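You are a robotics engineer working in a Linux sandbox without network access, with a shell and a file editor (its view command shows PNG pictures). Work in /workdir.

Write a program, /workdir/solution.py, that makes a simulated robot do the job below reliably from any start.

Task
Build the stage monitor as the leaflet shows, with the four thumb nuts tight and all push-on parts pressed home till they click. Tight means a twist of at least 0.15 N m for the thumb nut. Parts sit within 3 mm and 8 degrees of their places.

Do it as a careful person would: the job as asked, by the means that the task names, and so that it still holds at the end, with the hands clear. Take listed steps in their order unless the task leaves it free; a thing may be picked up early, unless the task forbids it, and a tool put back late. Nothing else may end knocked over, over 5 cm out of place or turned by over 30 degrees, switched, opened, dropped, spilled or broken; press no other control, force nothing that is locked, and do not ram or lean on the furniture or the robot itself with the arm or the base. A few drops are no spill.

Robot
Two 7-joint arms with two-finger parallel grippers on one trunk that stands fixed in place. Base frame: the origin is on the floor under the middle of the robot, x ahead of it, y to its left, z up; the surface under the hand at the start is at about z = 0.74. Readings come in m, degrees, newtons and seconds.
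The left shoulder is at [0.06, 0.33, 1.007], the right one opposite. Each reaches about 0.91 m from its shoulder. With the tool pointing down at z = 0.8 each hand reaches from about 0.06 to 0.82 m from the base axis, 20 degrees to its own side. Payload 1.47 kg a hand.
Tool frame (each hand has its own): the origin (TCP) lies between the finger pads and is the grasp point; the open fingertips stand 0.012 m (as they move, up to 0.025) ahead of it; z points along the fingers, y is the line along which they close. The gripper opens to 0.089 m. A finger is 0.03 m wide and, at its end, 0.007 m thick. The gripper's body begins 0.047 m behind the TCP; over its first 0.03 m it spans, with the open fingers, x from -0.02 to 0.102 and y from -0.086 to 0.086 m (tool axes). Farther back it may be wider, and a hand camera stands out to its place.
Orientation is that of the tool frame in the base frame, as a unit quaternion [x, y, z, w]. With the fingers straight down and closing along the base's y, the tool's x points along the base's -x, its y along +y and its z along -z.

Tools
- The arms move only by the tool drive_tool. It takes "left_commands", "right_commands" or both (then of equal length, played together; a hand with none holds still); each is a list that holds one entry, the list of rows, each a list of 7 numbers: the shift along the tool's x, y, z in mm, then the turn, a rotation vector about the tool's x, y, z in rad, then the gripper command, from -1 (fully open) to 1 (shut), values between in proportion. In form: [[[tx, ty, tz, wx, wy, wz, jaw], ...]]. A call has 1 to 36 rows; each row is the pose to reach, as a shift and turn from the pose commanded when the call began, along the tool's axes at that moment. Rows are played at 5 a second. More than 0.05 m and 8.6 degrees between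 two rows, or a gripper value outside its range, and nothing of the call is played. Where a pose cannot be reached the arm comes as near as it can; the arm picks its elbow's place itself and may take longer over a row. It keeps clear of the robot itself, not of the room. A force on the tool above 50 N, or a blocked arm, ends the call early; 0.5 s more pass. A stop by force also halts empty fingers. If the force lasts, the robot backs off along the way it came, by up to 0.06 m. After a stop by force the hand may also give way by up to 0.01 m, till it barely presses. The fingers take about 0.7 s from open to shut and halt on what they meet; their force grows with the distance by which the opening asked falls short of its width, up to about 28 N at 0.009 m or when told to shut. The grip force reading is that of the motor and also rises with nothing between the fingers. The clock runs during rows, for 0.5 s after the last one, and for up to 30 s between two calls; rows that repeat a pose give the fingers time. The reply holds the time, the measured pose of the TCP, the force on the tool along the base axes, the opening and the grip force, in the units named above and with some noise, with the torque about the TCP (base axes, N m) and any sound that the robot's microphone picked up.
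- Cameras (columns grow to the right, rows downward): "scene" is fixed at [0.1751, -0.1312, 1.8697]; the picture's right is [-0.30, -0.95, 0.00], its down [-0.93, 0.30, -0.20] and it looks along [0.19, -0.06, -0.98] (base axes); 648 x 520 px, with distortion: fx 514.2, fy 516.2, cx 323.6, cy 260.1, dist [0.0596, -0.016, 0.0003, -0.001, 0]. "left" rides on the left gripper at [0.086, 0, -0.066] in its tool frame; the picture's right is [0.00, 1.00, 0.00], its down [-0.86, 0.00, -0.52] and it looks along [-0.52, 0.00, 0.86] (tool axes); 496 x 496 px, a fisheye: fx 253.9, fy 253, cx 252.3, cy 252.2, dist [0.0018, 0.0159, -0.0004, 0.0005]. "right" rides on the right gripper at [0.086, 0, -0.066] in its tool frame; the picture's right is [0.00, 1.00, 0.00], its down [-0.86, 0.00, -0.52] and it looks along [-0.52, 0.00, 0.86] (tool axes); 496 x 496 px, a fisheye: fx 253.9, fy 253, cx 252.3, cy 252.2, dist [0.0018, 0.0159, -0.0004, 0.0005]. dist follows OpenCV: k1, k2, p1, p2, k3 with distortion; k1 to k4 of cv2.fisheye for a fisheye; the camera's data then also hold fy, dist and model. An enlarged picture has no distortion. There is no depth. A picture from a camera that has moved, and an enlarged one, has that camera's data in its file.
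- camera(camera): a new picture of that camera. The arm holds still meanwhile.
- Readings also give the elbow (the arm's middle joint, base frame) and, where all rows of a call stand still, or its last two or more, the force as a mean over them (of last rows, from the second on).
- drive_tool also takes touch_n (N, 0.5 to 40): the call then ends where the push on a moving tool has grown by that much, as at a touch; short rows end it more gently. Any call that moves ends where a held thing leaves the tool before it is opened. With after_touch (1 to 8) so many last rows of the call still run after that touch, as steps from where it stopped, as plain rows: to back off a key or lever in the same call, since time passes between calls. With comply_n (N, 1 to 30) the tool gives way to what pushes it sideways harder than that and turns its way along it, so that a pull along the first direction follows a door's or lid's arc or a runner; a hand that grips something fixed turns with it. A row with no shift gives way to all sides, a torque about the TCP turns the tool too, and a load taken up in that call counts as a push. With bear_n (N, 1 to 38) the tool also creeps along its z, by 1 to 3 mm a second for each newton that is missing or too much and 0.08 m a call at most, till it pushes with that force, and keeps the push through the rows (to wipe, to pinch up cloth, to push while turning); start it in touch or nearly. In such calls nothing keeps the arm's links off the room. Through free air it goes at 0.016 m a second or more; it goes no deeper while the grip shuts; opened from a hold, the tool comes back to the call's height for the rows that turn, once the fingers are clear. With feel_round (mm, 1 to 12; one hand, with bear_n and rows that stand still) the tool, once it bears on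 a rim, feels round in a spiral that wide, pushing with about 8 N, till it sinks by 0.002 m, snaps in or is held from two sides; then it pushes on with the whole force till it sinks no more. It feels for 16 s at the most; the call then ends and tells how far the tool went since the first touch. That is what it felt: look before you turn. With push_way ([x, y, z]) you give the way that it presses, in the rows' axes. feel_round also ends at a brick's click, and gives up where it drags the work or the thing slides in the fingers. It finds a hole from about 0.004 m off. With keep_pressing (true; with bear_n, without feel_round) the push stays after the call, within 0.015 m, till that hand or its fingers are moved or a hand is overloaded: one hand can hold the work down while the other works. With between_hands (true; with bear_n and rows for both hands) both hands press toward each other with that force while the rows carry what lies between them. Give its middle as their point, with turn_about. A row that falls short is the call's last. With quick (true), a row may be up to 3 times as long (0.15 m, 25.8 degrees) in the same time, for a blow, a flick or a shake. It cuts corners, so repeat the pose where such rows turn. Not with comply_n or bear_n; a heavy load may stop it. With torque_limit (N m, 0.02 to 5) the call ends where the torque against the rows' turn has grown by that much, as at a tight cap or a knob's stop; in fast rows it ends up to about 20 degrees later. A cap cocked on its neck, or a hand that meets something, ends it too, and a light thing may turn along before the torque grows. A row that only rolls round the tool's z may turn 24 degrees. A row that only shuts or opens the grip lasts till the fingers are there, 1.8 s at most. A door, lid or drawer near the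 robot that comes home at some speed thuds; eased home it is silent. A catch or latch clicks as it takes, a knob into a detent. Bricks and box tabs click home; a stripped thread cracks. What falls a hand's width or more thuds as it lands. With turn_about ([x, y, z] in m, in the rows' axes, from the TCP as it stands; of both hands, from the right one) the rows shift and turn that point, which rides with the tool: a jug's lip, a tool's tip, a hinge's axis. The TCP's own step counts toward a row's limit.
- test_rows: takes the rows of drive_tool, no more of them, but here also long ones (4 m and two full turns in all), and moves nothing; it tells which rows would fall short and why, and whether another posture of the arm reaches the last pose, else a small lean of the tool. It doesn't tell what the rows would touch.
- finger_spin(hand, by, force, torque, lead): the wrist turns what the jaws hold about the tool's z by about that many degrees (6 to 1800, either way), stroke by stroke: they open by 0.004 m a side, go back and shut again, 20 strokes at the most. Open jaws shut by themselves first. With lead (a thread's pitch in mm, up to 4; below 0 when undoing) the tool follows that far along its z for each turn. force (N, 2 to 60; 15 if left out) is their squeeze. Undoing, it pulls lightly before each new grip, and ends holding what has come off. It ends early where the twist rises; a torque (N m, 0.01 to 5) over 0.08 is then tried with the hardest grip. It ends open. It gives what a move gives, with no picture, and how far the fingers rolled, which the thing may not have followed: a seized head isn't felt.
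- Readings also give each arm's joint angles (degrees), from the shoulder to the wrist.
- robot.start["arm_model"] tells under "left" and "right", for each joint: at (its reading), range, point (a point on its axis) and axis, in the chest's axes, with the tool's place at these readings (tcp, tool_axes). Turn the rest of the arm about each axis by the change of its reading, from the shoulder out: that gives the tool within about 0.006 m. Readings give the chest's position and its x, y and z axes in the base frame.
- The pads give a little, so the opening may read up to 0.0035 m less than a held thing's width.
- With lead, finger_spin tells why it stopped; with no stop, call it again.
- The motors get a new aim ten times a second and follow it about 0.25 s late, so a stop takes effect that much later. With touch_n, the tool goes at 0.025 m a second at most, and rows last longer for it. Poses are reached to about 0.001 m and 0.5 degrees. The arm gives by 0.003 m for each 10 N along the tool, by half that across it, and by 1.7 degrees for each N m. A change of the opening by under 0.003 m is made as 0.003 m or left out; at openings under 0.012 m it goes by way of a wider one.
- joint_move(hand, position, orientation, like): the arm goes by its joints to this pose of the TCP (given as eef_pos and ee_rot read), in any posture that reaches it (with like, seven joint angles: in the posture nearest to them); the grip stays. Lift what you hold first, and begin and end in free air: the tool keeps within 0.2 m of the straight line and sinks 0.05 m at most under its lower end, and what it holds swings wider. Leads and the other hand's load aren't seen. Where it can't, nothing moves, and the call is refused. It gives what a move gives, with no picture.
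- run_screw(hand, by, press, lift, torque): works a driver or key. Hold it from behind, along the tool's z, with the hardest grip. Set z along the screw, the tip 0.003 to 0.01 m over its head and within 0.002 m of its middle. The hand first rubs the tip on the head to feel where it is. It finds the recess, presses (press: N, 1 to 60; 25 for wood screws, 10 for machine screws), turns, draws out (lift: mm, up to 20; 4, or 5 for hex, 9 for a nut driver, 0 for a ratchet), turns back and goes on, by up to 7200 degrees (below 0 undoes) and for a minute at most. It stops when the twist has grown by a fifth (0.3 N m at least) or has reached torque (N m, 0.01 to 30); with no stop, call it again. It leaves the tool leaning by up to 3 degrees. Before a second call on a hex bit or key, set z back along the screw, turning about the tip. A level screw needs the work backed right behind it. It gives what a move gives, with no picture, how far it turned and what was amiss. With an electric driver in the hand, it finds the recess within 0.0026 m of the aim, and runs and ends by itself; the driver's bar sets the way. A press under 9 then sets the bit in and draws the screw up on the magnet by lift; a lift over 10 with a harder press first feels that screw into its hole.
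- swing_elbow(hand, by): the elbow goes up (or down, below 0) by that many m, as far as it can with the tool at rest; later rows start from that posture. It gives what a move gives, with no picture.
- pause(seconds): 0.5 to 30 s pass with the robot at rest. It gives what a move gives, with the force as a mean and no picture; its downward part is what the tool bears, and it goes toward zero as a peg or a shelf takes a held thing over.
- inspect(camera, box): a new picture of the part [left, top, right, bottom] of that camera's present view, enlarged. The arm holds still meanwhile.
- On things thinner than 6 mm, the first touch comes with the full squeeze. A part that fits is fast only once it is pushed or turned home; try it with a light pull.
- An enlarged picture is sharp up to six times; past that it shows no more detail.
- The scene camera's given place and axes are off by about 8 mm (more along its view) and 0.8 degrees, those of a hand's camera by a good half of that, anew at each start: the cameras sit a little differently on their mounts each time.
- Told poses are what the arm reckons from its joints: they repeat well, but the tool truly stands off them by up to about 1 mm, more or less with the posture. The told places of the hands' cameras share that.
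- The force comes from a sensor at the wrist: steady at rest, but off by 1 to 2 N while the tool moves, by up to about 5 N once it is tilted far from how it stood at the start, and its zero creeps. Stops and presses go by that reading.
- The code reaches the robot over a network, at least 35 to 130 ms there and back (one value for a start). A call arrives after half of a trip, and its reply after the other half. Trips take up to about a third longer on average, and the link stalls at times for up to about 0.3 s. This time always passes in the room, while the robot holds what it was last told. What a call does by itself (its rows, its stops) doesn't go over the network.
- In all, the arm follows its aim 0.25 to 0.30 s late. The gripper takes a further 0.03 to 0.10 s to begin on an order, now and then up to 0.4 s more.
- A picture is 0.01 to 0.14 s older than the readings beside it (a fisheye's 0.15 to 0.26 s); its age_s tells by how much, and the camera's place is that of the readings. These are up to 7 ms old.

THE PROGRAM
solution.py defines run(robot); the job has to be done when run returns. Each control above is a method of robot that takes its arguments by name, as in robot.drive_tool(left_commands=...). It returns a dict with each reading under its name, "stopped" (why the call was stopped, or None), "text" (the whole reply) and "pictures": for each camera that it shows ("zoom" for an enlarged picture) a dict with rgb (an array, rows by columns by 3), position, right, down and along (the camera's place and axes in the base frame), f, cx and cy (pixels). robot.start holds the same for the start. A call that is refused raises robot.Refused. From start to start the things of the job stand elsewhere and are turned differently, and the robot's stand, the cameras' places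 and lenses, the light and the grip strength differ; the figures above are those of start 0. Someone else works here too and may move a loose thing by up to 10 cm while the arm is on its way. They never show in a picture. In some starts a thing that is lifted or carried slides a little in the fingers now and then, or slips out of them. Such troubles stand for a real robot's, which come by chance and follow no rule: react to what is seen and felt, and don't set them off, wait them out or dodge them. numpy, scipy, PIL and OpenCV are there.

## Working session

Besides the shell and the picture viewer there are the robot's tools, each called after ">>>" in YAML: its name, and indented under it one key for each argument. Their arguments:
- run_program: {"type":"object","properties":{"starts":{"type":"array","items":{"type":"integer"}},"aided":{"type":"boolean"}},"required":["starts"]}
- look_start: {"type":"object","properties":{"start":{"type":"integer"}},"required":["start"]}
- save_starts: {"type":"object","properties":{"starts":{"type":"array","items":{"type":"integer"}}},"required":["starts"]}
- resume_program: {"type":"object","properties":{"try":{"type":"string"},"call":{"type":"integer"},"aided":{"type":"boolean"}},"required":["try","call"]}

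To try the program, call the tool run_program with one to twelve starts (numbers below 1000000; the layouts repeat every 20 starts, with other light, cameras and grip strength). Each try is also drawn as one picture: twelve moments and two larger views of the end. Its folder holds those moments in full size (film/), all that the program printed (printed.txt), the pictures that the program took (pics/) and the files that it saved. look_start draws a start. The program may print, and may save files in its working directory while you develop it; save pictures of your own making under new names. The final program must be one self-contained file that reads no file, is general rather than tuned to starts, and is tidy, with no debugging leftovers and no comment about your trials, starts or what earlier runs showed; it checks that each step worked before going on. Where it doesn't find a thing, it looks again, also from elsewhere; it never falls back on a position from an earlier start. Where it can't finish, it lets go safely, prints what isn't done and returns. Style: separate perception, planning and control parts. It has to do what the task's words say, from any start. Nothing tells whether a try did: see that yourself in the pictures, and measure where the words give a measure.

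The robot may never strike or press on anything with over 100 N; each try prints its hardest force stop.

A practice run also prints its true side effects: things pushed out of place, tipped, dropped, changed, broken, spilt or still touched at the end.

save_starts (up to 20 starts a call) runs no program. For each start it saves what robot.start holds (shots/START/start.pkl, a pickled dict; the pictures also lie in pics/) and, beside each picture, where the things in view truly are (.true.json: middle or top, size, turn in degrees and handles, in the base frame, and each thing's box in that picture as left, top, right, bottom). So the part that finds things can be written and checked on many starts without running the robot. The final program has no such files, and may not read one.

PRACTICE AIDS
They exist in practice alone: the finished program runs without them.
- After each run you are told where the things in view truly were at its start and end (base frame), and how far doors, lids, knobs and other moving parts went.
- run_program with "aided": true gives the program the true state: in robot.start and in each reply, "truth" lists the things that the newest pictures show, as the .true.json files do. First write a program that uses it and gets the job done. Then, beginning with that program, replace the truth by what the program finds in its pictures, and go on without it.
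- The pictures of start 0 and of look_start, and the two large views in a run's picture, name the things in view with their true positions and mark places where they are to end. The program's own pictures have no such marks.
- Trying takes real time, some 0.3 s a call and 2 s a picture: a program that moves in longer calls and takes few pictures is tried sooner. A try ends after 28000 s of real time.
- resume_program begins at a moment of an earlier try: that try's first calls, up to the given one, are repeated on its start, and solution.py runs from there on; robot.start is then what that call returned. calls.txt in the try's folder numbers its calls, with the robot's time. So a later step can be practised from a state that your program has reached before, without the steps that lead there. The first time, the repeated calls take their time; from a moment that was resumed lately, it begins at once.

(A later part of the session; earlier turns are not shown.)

```bash
cd /workdir; cat src/e_hand.py src/f_scout.py
```

```text
# ======================================================================================
# Control
# ======================================================================================

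class Hand:
    """Moves one arm and its gripper, and keeps their latest readings."""

    def __init__(self, robot, side):
        self.robot, self.side = robot, side
        self.arm, self.camera = Arm(robot.start, side), Camera(robot, side)
        self.jaw, self.clicks, self.parked = -1.0, 0, False
        self.read(robot.start)

    def read(self, reply):
        self.pose = Pose(reply[f"{self.side}_eef_pos"],
                         Rotation.from_quat(reply[f"{self.side}_ee_rot"]).as_matrix())
        self.joints = np.array(reply[f"{self.side}_joint angles"])
        self.force = np.array(reply[f"{self.side}_contact_force"])
        self.gap = reply[f"{self.side}_finger_gap"]
        self.clicks += sum(line.count("snap") for line in reply["text"].splitlines()
                           if line.startswith("heard"))
        return reply["stopped"]

    def order(self, control, **arguments):
        """Calls one of the robot's controls; tells why it stopped early, if it did."""
        try:
            return self.read(getattr(self.robot, control)(**arguments))
        except self.robot.Refused as refusal:
            raise Mishap(f"the {self.side} arm refused a move: {refusal}") from refusal

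    def drive(self, poses, **options):
        """Goes through the poses, taken from where the tool is."""
        for first in range(0, len(poses), 36):
            steps = [self.pose.inverse() @ pose for pose in poses[first:first + 36]]
            rows = [[*(step.p / MM).tolist(), *Rotation.from_matrix(step.R).as_rotvec().tolist(),
                     self.jaw] for step in steps]
            stopped = self.order("drive_tool", **{f"{self.side}_commands": [rows]}, **options)
            if stopped:
                return stopped
        return None

    def follow(self, poses):
        """Goes through the poses in free air and comes to rest."""
        stopped = self.drive([*poses, poses[-1]])
        if stopped:
            raise Mishap(f"the {self.side} hand {stopped}")

    def glide(self, goal, step=0.03):
        self.follow(line(self.pose, goal, step))

    def swing(self, goal, joints):
        stopped = self.order("joint_move", hand=self.side, position=goal.p.tolist(), like=joints.tolist(),
                             orientation=Rotation.from_matrix(goal.R).as_quat().tolist())
        if stopped:
            raise Mishap(f"the {self.side} hand {stopped}")

    def feel(self, goal, force, step=3 * MM):
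        """Moves toward the goal till it is there or pushes with the force; tells if it touched."""
        return bool(self.drive([*line(self.pose, goal, step), goal], touch_n=force))

    def feel_round(self, force, radius):
        """Bears down and circles till the load drops into its hole."""
        self.drive([self.pose] * 3, bear_n=force, feel_round=radius / MM, push_way=(-UP @ self.pose.R).tolist())

    def set_gap(self, gap):
        self.jaw = float(np.clip(1 - 2 * gap / FULL_GAP, -1, 1))
        self.drive([self.pose] * 2)

    def holds(self, kind):
        return self.jaw == 1 and abs(self.gap - kind.width + MM) < 3.5 * MM

    def screw(self, angle, torque, pitch):
        """Turns what is between the fingers clockwise; tells whether the torque was reached."""
        stopped = self.order("finger_spin", hand=self.side, by=angle, force=15, torque=torque, lead=pitch)
        self.jaw = 1 - 2 * self.gap / FULL_GAP
        return "torque asked" in (stopped or "")

    def look(self):
        self.order("pause", seconds=0.5)
        return self.camera.glance(self.pose, self.gap)


class Crew:
    """Both hands; moves them about the bench, one at a time."""

    def __init__(self, robot, bench):
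        self.bench = bench
        self.hands = {side: Hand(robot, side) for side in TRAYS}
        self.planner = Planner({side: hand.arm for side, hand in self.hands.items()}, bench)

    def call(self, side):
        """The hand of that side, with the other one out of its way."""
        for hand in self.hands.values():
            if hand.side != side:
                self.park(hand)
        self.hands[side].parked = False
        return self.hands[side]

    def park(self, hand):
        if not hand.parked:
            self.swing(hand, *self.planner.parking(hand.side))
            hand.parked = True

    def carry(self, hand, goal, joints, load=()):
        """Goes to the goal over whatever is in the way; load holds points of what the hand holds."""
        shape = np.vstack([hand_shape(round(hand.gap, 3)), np.reshape(load, (-1, 3))])
        hand.follow(self.planner.route(hand.side, hand.pose, hand.joints, goal, joints, shape))

    def rise(self, hand):
        if hand.pose(hand_shape(round(hand.gap, 3)))[:, 2].min() < SWING_HEIGHT - 0.01:
            self.carry(hand, self.planner.gate(hand.side, hand.pose, round(hand.gap, 3))[0], hand.joints)

    def swing(self, hand, goal, joints):
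        self.rise(hand)
        hand.swing(goal, joints)

    def look_at(self, side, target, heading, height):
        """The hand's camera after a look down on the target, or None if the arm cannot get there."""
        vantage = self.planner.vantage(side, target, heading, height)
        if vantage is None:
            return None
        hand = self.call(side)
        self.swing(hand, *vantage)
        hand.look()
        return hand.camera


# ======================================================================================
# The job
# ======================================================================================

class Scout:
    """Sends the hands' cameras round the table to find what is on it."""

    OVERVIEWS = [("right", 0.5, -0.25, 180), ("right", 0.45, -0.2, -90), ("left", 0.5, 0.1, 180),
                 ("right", 0.45, -0.5, 180)]
    CALIBRATION_VIEWS = [(180, 1.05, 0.0), (-90, 0.98, -0.07), (0, 1.05, 0.05), (90, 0.98, 0.07),
                         (-135, 1.0, -0.05)]
    # From a tray's middle: ahead, away from the cabinet, the tool's heading and its height.
    SURVEY_VIEWS = [(0, 0.03, 180, 1.05), (0, 0, 0, 1.0), (-0.1, 0.15, 180, 1.0), (0.1, 0.15, 180, 1.0),
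                    (0.14, -0.1, 180, 1.0), (-0.14, -0.1, 90, 1.0), (0, 0, -90, 0.95)]

    def __init__(self, crew):
        self.crew, self.bench = crew, crew.bench

    def get_bearings(self):
        self.find_cabinet()
        for side, spread in (("right", 10 * MM), ("left", 2 * MM)):
            self.calibrate(side, spread)
            self.survey(side, self.SURVEY_VIEWS[0], [kind for kind in SEARCH_ORDER if kind.side == side])
        self.find(SEARCH_ORDER)

    def find_cabinet(self):
        for side, x, y, heading in self.OVERVIEWS:
            centre = np.array([x, y, CABINET_TOP])
            camera = self.crew.look_at(side, centre, heading, 1.1)
            guesses = match(CABINET, camera.wide, centre, 0.22, 0.35) if camera else []
            if guesses:
                self.bench.cabinet = guesses[0].pose
                return
        raise Mishap("the cabinet is not to be seen")

    def calibrate(self, side, spread):
        """Learns how the camera sits on its mount, and where the cabinet is, from several sides."""
        bench, hand, wides, views = self.bench, self.crew.call(side), [], []
        hand.set_gap(0)
        hand.camera.mount = np.zeros(6)
        for heading, height, along in self.CALIBRATION_VIEWS:
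            if camera := self.crew.look_at(side, bench.cabinet((0, along, 0)), heading, height):
                if not wides:
                    camera.gains = camera.wide.gains = colour_gains(camera.wide, bench.cabinet)
                wides.append(camera.wide)
                views += [camera.zoom(bench.cabinet((0, y, 0)), 0.11) for y in (-0.075, 0.075)]
        hand.camera.mount, bench.cabinet, support = calibrate(views, bench.cabinet, spread)
        if np.median(support) < 0.4:
            raise Mishap(f"the {side} camera does not show the cabinet clearly")
        bench.clutter = bench.clutter or find_leaflet(wides, bench.cabinet)

    def survey(self, side, place, kinds):
        """Takes one look at the table on that side of the cabinet."""
        bench, outward = self.bench, 1 if side == "left" else -1
        ahead, away, heading, height = place
        tray = bench.trays.get(TRAYS[side])
        middle = tray.pose.p if tray else bench.cabinet.p + (0, 0.3 * outward, 0)
        centre = np.array([middle[0] + ahead, middle[1] + away * outward, TRAY_FLOOR])
        camera = self.crew.look_at(side, centre, heading, height)
        if camera:
            if tray is None:
                bench.find_tray(camera, TRAYS[side], middle)
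            self.search(camera, kinds, centre)

    def search(self, camera, kinds, centre):
        self.bench.check(camera)
        for kind in kinds:
            self.bench.search(camera, kind, centre)

    def find(self, kinds, near=None):
        """Looks round till no part of these kinds is missing: first near a point, then everywhere."""
        bench = self.bench

        def missing():
            return [kind for kind in kinds if bench.missing(kind)]

        if near is not None and missing():
            self.look_round(near, missing())
        for place in self.SURVEY_VIEWS[1:] + self.SURVEY_VIEWS[:1]:
            for side in TRAYS:
                if any(kind.side == side for kind in missing()):
                    self.survey(side, place, missing())

    def look_round(self, point, kinds):
        side = self.crew.planner.sides(point)[0][0]
        level = self.bench.level(point)
        if camera := self.crew.look_at(side, np.r_[point[:2], level], 180, level + 0.26):
            self.search(camera, kinds, np.r_[point[:2], TRAY_FLOOR])
            for kind in kinds:
                self.bench.search(camera, kind, self.bench.cabinet.p)
```

```bash
cd /workdir; cat src/c1_view.py src/c2_find.py src/c3_bench.py
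```

```text
# ======================================================================================
# Perception
# ======================================================================================

class View:
    """One picture of a hand's camera, with the lens and the fingers that show in it."""

    def __init__(self, picture, tool, gap, mount, gains):
        axes = np.transpose([picture["right"], picture["down"], picture["along"]])
        told = Pose(picture["position"], Rotation.from_matrix(axes).as_matrix())
        self.tool, self.camera = tool, told.nudged(mount)
        self.gap, self.gains, self.rgb = gap, np.float32(gains), picture["rgb"]
        self.focal = np.array([picture["f"], picture.get("fy", picture["f"])])
        self.centre = np.array([picture["cx"], picture["cy"]])
        self.fisheye = picture["dist"] if picture.get("model") == "fisheye" else None

    def pixels(self, points):
        """Where points given in the camera's frame appear."""
        if self.fisheye is None:
            return points[..., :2] / np.maximum(points[..., 2:], 1e-6) * self.focal + self.centre
        radius = np.maximum(np.hypot(points[..., 0], points[..., 1]), 1e-9)
        angle = np.arctan2(radius, points[..., 2])
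        bent = angle * np.polyval([*self.fisheye[::-1], 1], angle ** 2)
        return points[..., :2] * (bent / radius)[..., None] * self.focal + self.centre

    def project(self, points):
        return self.pixels(self.camera.local(points))

    def colours(self, pixels):
        """Balanced colours at a 2-D array of pixels."""
        return cv2.remap(self.rgb, np.float32(pixels), None, cv2.INTER_LINEAR) * self.gains

    def frames(self, pixels):
        """Which pixels lie in the picture."""
        inside = ((pixels > 1) & (pixels < np.array(self.rgb.shape[1::-1]) - 2)).all(-1)
        if self.fisheye is not None:
            inside &= np.linalg.norm((pixels - self.centre) / self.focal, axis=-1) < 1.05
        return inside

    def unhidden(self, points, margin=1.5 * MM):
        """Which points, given in the camera's frame, are clear of the hand itself."""
        to_camera = self.camera.inverse() @ self.tool
        flat = points[..., :2] / np.maximum(points[..., 2:], 1e-6)
        clear = flat[..., 1] < 0.7
        for piece in map(to_camera, finger_pieces(self.gap)):
            clear &= beyond_hull(piece[:, :2] / piece[:, 2:], flat) > margin / 0.11
        return clear


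def beyond_hull(corners, points):
    """About how far 2-D points lie outside the convex hull of corners; below 0 within it."""
    hull = corners[cv2.convexHull(np.float32(corners), returnPoints=False)[:, 0]]
    normals = unit(np.roll(hull, -1, 0) - hull) @ [[0, -1], [1, 0]]
    return (points @ normals.T - (hull * normals).sum(1)).max(-1)


def outline(pieces, eye, spacing, behind=()):
    """Points on the silhouette of convex pieces, and the outward direction at each."""
    middle = np.vstack(pieces).mean(0)
    sight = Pose(eye, turn_onto(UP, unit(middle - eye)))
    step = spacing / np.linalg.norm(middle - eye)

    def flatten(points):
        local = sight.local(points)
        return local[:, :2] / np.maximum(local[:, 2:], 1e-3)

    flats, found = [flatten(piece) for piece in (*pieces, *behind)], []
    for piece, flat in zip(pieces, flats):
        order = cv2.convexHull(np.float32(flat), returnPoints=False)[:, 0]
        order = np.r_[order, order[0]]
        sides = np.diff(flat[order], axis=0)
        run = np.r_[0, np.cumsum(np.linalg.norm(sides, axis=1))]
        count = int(np.clip(run[-1] / step, 16, 120))
        at = (np.arange(count) + 0.5) * run[-1] / count
        points = np.transpose([np.interp(at, run, column) for column in piece[order].T])
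        side = np.searchsorted(run, at) - 1
        normals = unit(sides[side]) @ [[0, -1], [1, 0]]
        outside = flatten(points) + normals * step * 0.4
        keep = np.ones(count, bool)
        for other in flats:
            if other is not flat:
                keep &= beyond_hull(other, outside) > 0
        outward = unit(np.cross(points - eye, np.diff(piece[order], axis=0)[side]))
        outward *= np.sign((outward * (normals @ sight.R.T[:2])).sum(1))[:, None]
        found.append(np.c_[points, outward][keep])
    found = np.vstack(found)
    return found[:, :3], found[:, 3:]


class Edges:
    """The edges that a view shows near the outlines of patches that stand at a given pose."""

    def __init__(self, view, patches, seen, reach):
        self.view = view
        found = [self.search(patch, seen, reach) for patch in patches]
        self.points, self.normals, self.levels, self.found = map(np.concatenate, zip(*found))
        self.weights = np.concatenate([np.full(len(f[0]), 1 / (len(f[0]) + 30)) for f in found])

    def search(self, patch, seen, reach):
        view = self.view
        points, outward = outline(patch.pieces, seen.inverse().p, 1.2 * MM, patch.behind)
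        here, outward = seen(points), outward @ seen.R.T
        pixels = view.pixels(here)
        across = (view.pixels(here + outward * 1e-4) - pixels) / 1e-4
        keep = view.frames(pixels) & view.unhidden(here)
        points, pixels, across = points[keep], pixels[keep], across[keep]
        if not len(points):
            return points, pixels, np.zeros(0), np.zeros(0, bool)
        along = view.pixels(here[keep] + np.cross(unit(here), outward)[keep] * 1e-4) - pixels
        normals = unit(along) @ [[0, -1], [1, 0]]
        normals /= (normals * across).sum(1)[:, None]
        pixel = 1 / np.median(np.linalg.norm(across, axis=1))
        step = max(0.6 * pixel, reach / 16)
        reach = max(reach, 2.5 * pixel, 1.2 * MM * patch.slack)
        offsets = np.arange(-reach - 3 * step, reach + 3.5 * step, step)
        probes = pixels[:, None] + offsets[:, None] * across[:, None]
        rgb = sum(view.colours(probes + k * unit(along)[:, None]) for k in (-1.5, 0, 1.5)) / 3
        rgb = ndimage.gaussian_filter1d(rgb, 1.3, axis=1, mode="nearest")
        drop = -np.gradient(patch.tone.measure(rgb), axis=1) * 4
        if not patch.tone.signed:
            drop = np.linalg.norm(drop, axis=-1)
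        inner = drop[:, 1:-1]
        peaks = (inner >= drop[:, :-2]) & (inner > drop[:, 2:]) & (inner > 0.06)
        peaks &= view.frames(probes[:, 1:-1])
        merit = peaks * inner / (1 + (offsets[1:-1] / reach) ** 2 * 2)
        best, rows = merit.argmax(1) + 1, np.arange(len(points))
        before, top, after = (drop[rows, best + k] for k in (-1, 0, 1))
        shift = 0.5 * (before - after) / np.minimum(before - 2 * top + after, -1e-9)
        levels = (pixels * normals).sum(1) + offsets[best] + np.clip(shift, -1, 1) * step
        return points, normals / patch.slack, levels / patch.slack, peaks.any(1)

    def misses(self, seen):
        """How far each outline point lies outside its edge; a miss of 1 m where it has none."""
        pixels = self.view.pixels(seen(self.points))
        return np.where(self.found, (pixels * self.normals).sum(1) - self.levels, 1.0)

    def support(self, seen):
        """The share of the visible outline that lies on an edge; small patches count more."""
        return (abs(self.misses(seen)) < 0.7 * MM) @ self.weights / max(self.weights.sum(), 0.3)


def fit_outlines(patches, views, place, spread, reach):
    """Finds the x for which place(view, x), a pose in the camera's frame, fits all views.

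    spread holds how far each entry of x may be from 0. Gives x and, for each view, the
    share of the visible outline that lies on an edge.
    """
    spread = np.array(spread, float)
    x, moves = np.zeros(len(spread)), np.diag(spread)[spread > 0]
    reaches = [reach]
    while reaches[-1] > 1.3 * MM or len(reaches) < 3:
        reaches.append(max(reaches[-1] * 0.6, 1.2 * MM))
    for reach in reaches:
        edges = [Edges(view, patches, place(view, x), reach) for view in views]

        def misses(x):
            return np.concatenate([e.misses(place(e.view, x)) for e in edges])

        miss = misses(x)
        J = np.transpose([(misses(x + move * 1e-3) - miss) * 1e3 for move in moves])
        so_far, step = x[spread > 0] / spread[spread > 0], np.zeros(len(moves))
        for scale in reach * np.array([1, 0.5, 0.3, 0.2, 0.2]):
            weights = (miss < 0.5) / (1 + ((miss + J @ step) / scale) ** 2) ** 2 / (5 * scale) ** 2
            step = -np.linalg.solve(J.T * weights @ J + np.eye(len(moves)),
                                    J.T * weights @ miss + so_far)
        x = x + step @ moves
    return x, np.array([e.support(place(e.view, x)) for e in edges])


def adjust(thing, views, pivot, spread, reach):
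    """The thing fitted to the views; spread is in mm and degrees, along and about the pivot's axes."""
    offset = pivot.inverse() @ thing.pose
    x, support = fit_outlines(thing.kind.looks(thing.pose), views,
                              lambda view, x: view.camera.inverse() @ pivot.nudged(x) @ offset,
                              np.r_[np.array(spread[:3]) * MM, np.radians(spread[3:])], reach)
    return Thing(thing.kind, pivot.nudged(x) @ offset, support.min())


def calibrate(views, cabinet, spread):
    """The camera's offset on its mount, and the cabinet's pose, from views at several headings."""
    def place(view, x):
        return view.camera.nudged(x[:6]).inverse() @ cabinet.nudged(x[6:])

    spreads = [0.01] * 3 + [0.02] * 3 + [spread, spread, 0, 0, 0, spread * 10]
    x, support = fit_outlines(CABINET.patches, views, place, spreads, 14 * MM)
    return x[:6], cabinet.nudged(x[6:]), support


def colour_gains(view, cabinet):
    """Channel gains that give the baffle its usual colour."""
    points = cabinet(block(np.arange(-85, 86, 5), np.arange(-40, 6, 5), (0,)))
    pixels = view.project(points[view.unhidden(view.camera.local(points), 0.005)])
    return np.float32(view.gains * WOOD / np.median(view.colours(pixels[None])[0], axis=0))


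def plan_view(view, centre, half, grain):
    """The picture laid on the level plane through centre, and where it shows that plane."""
    count = int(np.ceil(half / grain))
    ticks = (np.arange(4 * count + 2) - 2 * count - 0.5) * grain / 2
    x, y = np.meshgrid(ticks, ticks)
    points = view.camera.local(centre + np.dstack([x, y, np.zeros_like(x)]))
    pixels = view.pixels(points)
    rgb = cv2.resize(view.colours(pixels), None, fx=0.5, fy=0.5, interpolation=cv2.INTER_AREA)
    return rgb, view.frames(pixels[::2, ::2]) & view.unhidden(points[::2, ::2], 5 * MM)


def edge_directions(rgb, tone):
    """Per pixel a complex number of size up to 1: the way out of the tone's material.

    Where the tone has no sign, the two sides are alike, so the angle is doubled.
    """
    layers = np.maximum(tone.measure(rgb), tone.least)
    down, right = np.gradient(cv2.GaussianBlur(np.float32(layers), (0, 0), 1.1), axis=(0, 1))
    slope = -(right + 1j * down)
    if not tone.signed:
        squared = (slope ** 2).mean(-1)
        return squared / (abs(squared) + 0.012 ** 2)
    return slope / np.hypot(abs(slope), 0.02)


def resting_poses(kind, rest, centre):
    """The kind in every heading, with its middle over centre, at rest on the level of centre."""
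    tilt, lift = rest
    span = kind.symmetry or (0 if tilt % 180 == 0 else 360)
    count = int(np.ceil(np.radians(span) * kind.size / (2.4 * kind.grain))) or 1
    for yaw in np.arange(count) * span / count:
        R = turn_z(yaw) @ turn([np.radians(tilt), 0, 0])
        foot = 0 if kind is CABINET else (kind.corners @ R.T)[:, 2].min()
        yield Pose(centre - np.r_[(R @ kind.middle)[:2], foot - lift * MM], R)


def stencils(kind, pose, eye, plane, wing):
    """By tone, the edge directions that the kind would show in a plan view round plane."""
    def laid_flat(points):
        points = pose(points)
        flat = eye + (points - eye) * (plane[2] - eye[2]) / (points[:, 2:] - eye[2]) - plane
        return (flat[:, 0] + 1j * flat[:, 1]) / kind.grain

    drawn = {patch.tone: np.zeros((2 * wing + 1,) * 2, complex) for patch in kind.looks(pose)}
    for patch in kind.looks(pose):
        points, outward = outline(patch.pieces, pose.local(eye), kind.grain, patch.behind)
        at = laid_flat(points)
        along = laid_flat(points + np.cross(unit(points - pose.local(eye)), outward) * MM) - at
        cells = [np.clip(np.rint(v).astype(int) + wing, 0, 2 * wing) for v in (at.imag, at.real)]
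        across = 1j * along / abs(along)
        np.add.at(drawn[patch.tone], tuple(cells), across if patch.tone.signed else across ** 2)
    total = sum(abs(stencil).sum() for stencil in drawn.values())
    return {tone: stencil / total for tone, stencil in drawn.items()}


def two_layers(image):
    return np.float32(np.dstack([image.real, image.imag]))


def match(kind, view, centre, radius, least, rests=None):
    """Guesses at the kind in the square round centre whose outlines score at least so much."""
    plane = centre + UP * max(kind.middle[2], 0)
    wing = int(1.5 * kind.size / kind.grain) + 2
    rgb, shown = plan_view(view, plane, radius + wing * kind.grain, kind.grain)
    main = kind.patches[0].tone
    if main.signed and (shown & (main.measure(rgb) > main.least + 0.08)).sum() < 20:
        return []
    fields = {tone: two_layers(edge_directions(rgb, tone) * shown)
              for tone in {patch.tone for patch in (*kind.patches, *kind.lying)}}
    guesses = []
    for rest in rests or kind.rests:
        poses = list(resting_poses(kind, rest, centre))
        scores = np.array([
            sum(cv2.matchTemplate(fields[tone], two_layers(stencil), cv2.TM_CCORR)
                for tone, stencil in stencils(kind, pose, view.camera.p, plane, wing).items())
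            for pose in poses])
        peaks = scores >= ndimage.maximum_filter(scores, (9, 7, 7), mode=("wrap", "nearest", "nearest"))
        for k, i, j in np.argwhere(peaks & (scores > least)):
            shift = (np.array([j, i]) - scores.shape[1] // 2) * kind.grain
            guesses.append(Thing(kind, poses[k].shifted([*shift, 0]), scores[k, i, j]))
    return sorted(guesses, key=lambda guess: -guess.support)


def refine(thing, views, reach, rise=1.5):
    """A thing at rest, fitted to the views; it may be higher or lower than thought by rise mm."""
    lean = 8 if 15 < thing.tilt < 165 else 1 if thing.kind.hold else 0
    return adjust(thing, views, Pose(thing.middle), (10, 10, rise, lean, lean, 8), reach)


def identify(kind, view, point, level):
    """Fits of the kind, at rest on that level, where a close view shows the point; best first."""
    fits, ray = [], point - view.camera.p
    for rest in kind.rests:
        height = next(resting_poses(kind, rest, UP * level))(kind.middle)[2]
        centre = point + ray * (height - point[2]) / ray[2]
        guesses = match(kind, view, np.r_[centre[:2], level], 0.008 + kind.size / 5, 0.2, [rest])
        fits += [refine(guess, [view], 2.2 * kind.grain) for guess in guesses[:3]
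                 if guess.support > guesses[0].support - 0.15]
    return sorted(fits, key=lambda thing: (thing.tilt > 165) * 0.1 - thing.support)


def find_leaflet(views, cabinet):
    """The room taken by the leaflet that stands behind the cabinet, known by its white margins."""
    grain, half = 4 * MM, 0.32
    centre = cabinet.at_height(TABLE).p + (0.14 + half, 0, 0)
    margins = False
    for view in views:
        rgb, shown = plan_view(view, centre, half, grain)
        level = rgb.min(-1)
        grey = shown & (level > 0.8 * rgb.max(-1)) & (level > 0.6 * WOOD.min())
        busy = cv2.morphologyEx(np.log(level + 20), cv2.MORPH_GRADIENT, np.ones((3, 3))) > 0.15
        margins |= grey & busy & (level > 1.25 * cv2.morphologyEx(level, cv2.MORPH_OPEN, np.ones((9, 9))))
    groups = ndimage.label(ndimage.binary_dilation(margins, iterations=2))[0] * margins
    sizes = np.bincount(groups.ravel())[1:]
    if not len(sizes) or sizes.max() < 300:
        return []
    hull = cv2.convexHull(cv2.findNonZero(np.uint8(groups == sizes.argmax() + 1)))[:, 0]
    return [centre + np.c_[(hull - len(margins) // 2) * grain, np.full(len(hull), 0.4)]]


class Camera:
    """The camera of one hand, with what has been learnt about its mount and its colours."""

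    def __init__(self, robot, side):
        self.robot, self.side = robot, side
        self.mount, self.gains = np.zeros(6), np.ones(3)
        self.wide = None

    def glance(self, tool, gap):
        picture = self.robot.camera(camera=self.side)["pictures"][self.side]
        self.wide = View(picture, tool, gap, self.mount, self.gains)
        return self.wide

    def zoom(self, point, half):
        """An enlarged view of a ball round the point, from where the last glance was taken."""
        wide, edge = self.wide, len(self.wide.rgb)
        seen = wide.camera.local(point)
        pixels = wide.pixels(seen + ring(half / MM, 0) @ turn_onto(UP, unit(seen)).T)
        radius = np.clip(np.ptp(pixels, axis=0).max() / 2, 0.07 * edge, 0.36 * edge)
        centre = np.clip((pixels.min(0) + pixels.max(0)) / 2, radius, edge - radius)
        box = [int(value) for value in (*(centre - radius), *(centre + radius))]
        picture = self.robot.inspect(camera=self.side, box=box)["pictures"]["zoom"]
        return View(picture, wide.tool, wide.gap, self.mount, self.gains)

    def close_up(self, thing):
        return self.zoom(thing.middle, thing.kind.size + 0.015)


LEAST_SUPPORT, AMPLE_SUPPORT = 0.42, 0.72


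def clash(a, b, view):
    """Whether two things lay claim to the same spot of a picture."""
    def within(thing, other):
        core = view.project(thing.pose(thing.kind.core))
        return any(beyond_hull(view.project(piece), core) < 0 for piece in other.pieces)

    return (a.kind is b.kind or a.kind.size <= b.kind.size) and within(a, b) or (
        (a.kind is b.kind or b.kind.size < a.kind.size) and within(b, a))


class Bench:
    """What is known of the table: the cabinet, the trays, the parts and other tall things."""

    def __init__(self):
        self.cabinet = None
        self.trays = {}
        self.clutter = []
        self.loose = []
        self.built = []  # the kind and seat of each part that is in place

    def seat(self, place):
        return self.cabinet @ Pose(np.array(place) * MM)

    @property
    def fitted(self):
        return [Thing(kind, self.seat(place)) for kind, place in self.built]

    def pieces(self, without=None):
        things = [Thing(CABINET, self.cabinet), *self.trays.values(), *self.loose, *self.fitted]
        return [piece for thing in things if thing is not without
                for piece in thing.pieces] + self.clutter

    def of_kind(self, kind):
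        return [thing for thing in self.loose if thing.kind is kind]

    def missing(self, kind):
        return kind.count - sum(thing.kind is kind for thing in self.loose + self.fitted)

    def over_cabinet(self, points, margin=0.0):
        return (abs(self.cabinet.local(points)[..., :2]) < CABINET.corners[:, :2].max(0) + margin).all(-1)

    def level(self, point):
        """The height of the surface under a point."""
        if self.over_cabinet(point):
            return CABINET_TOP
        on_tray = any((abs(tray.pose.local(point)[:2]) < tray.kind.corners[:, :2].max(0)).all()
                      for tray in self.trays.values())
        return TRAY_FLOOR if on_tray or not self.trays else TABLE

    def sight_cabinet(self, views, point):
        """Takes the cabinet's pose anew, so that it agrees with this camera round the point."""
        level = Pose(self.cabinet.at_height(CABINET_TOP).p, turn_z(self.cabinet.heading))
        now = adjust(Thing(CABINET, level), views, Pose(point), (2, 2, 1, 0, 0, 0.5), 3 * MM)
        self.cabinet = now.pose
        return now.support

    def in_plain_view(self, thing, view):
        """Whether neither the hand nor the cabinet hides the thing, and it is near enough."""
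        middle, seen = thing.middle, view.camera.local(thing.middle)
        ray = np.linspace(middle, view.camera.p, 80)
        behind = middle[2] < CABINET_TOP and self.over_cabinet(ray[ray[:, 2] < CABINET_TOP + 0.03]).any()
        return (not behind and angle_between(middle - view.camera.p, -UP) < 48
                and view.frames(view.pixels(seen)) and view.unhidden(seen, 0.01))

    def find_tray(self, camera, kind, centre):
        guesses = match(kind, camera.wide, np.r_[centre[:2], TABLE], 0.14, 0.25)[:3]
        if guesses:
            view = camera.close_up(guesses[0])
            tray = max((refine(guess, [view], 0.008, rise=0.5) for guess in guesses),
                       key=lambda thing: thing.support)
            if tray.support > 0.3:
                self.trays[kind] = tray

    def check(self, camera):
        """Forgets the loose things that are no longer where they were."""
        for thing in list(self.loose):
            if self.in_plain_view(thing, camera.wide):
                now = refine(thing, [camera.close_up(thing)], 4 * MM, rise=1)
                if now.support < max(thing.support - 0.25, LEAST_SUPPORT):
                    self.loose.remove(thing)
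                else:
                    thing.pose = now.pose

    def search_racks(self, camera):
        """A bar can only stand upright in its rack."""
        for tray in self.trays.values():
            for seat in tray.kind.seats:
                guess = Thing(BAR, tray.pose @ Pose(np.array(seat) * MM))
                if self.missing(BAR) and self.in_plain_view(guess, camera.wide):
                    thing = refine(guess, [camera.close_up(guess)], 2 * MM, rise=1)
                    if thing.support > 0.6:
                        self.admit(thing, camera.wide)

    def search(self, camera, kind, centre):
        """Looks for missing things of the kind on the level of centre, in the squares round it."""
        if kind is BAR:
            self.search_racks(camera)
        if not self.missing(kind):
            return
        half, wide = 0.125, camera.wide
        guesses = [guess for x, y in itertools.product((-half, half), repeat=2)
                   for guess in match(kind, wide, centre + (x, y, 0), half, 0.3)]
        on_top = centre[2] > CABINET_TOP - 0.01
        looks, tried, doubtful = self.missing(kind) + 5, [], []
        for guess in sorted(guesses, key=lambda guess: -guess.support):
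            if len(tried) == looks or not self.missing(kind):
                break
            known = [thing for thing in self.loose + self.fitted
                     if thing.support > AMPLE_SUPPORT or thing.kind.size >= 1.5 * kind.size
                     or thing.kind is kind]
            if (self.over_cabinet(guess.middle) == on_top and self.in_plain_view(guess, wide)
                    and not any(clash(guess, other, wide) for other in known + tried)):
                tried.append(guess)
                level = self.level(guess.pose(kind.core))
                fits = identify(kind, camera.close_up(guess), guess.middle, level)
                for thing in fits[:1]:
                    if thing.support > AMPLE_SUPPORT:
                        self.admit(thing, camera.wide)
                    elif thing.support > LEAST_SUPPORT + 0.15 * on_top:
                        doubtful.append(thing)
        for thing in sorted(doubtful, key=lambda thing: -thing.support):
            self.admit(thing, camera.wide)

    def admit(self, thing, view):
        """Takes the thing in, in place of any that explain the same spot less well."""
        rivals = [other for other in self.loose + self.fitted if clash(thing, other, view)]
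        if self.missing(thing.kind) and all(other.support < thing.support - 0.1 for other in rivals):
            self.loose = [other for other in self.loose if other not in rivals] + [thing]
```

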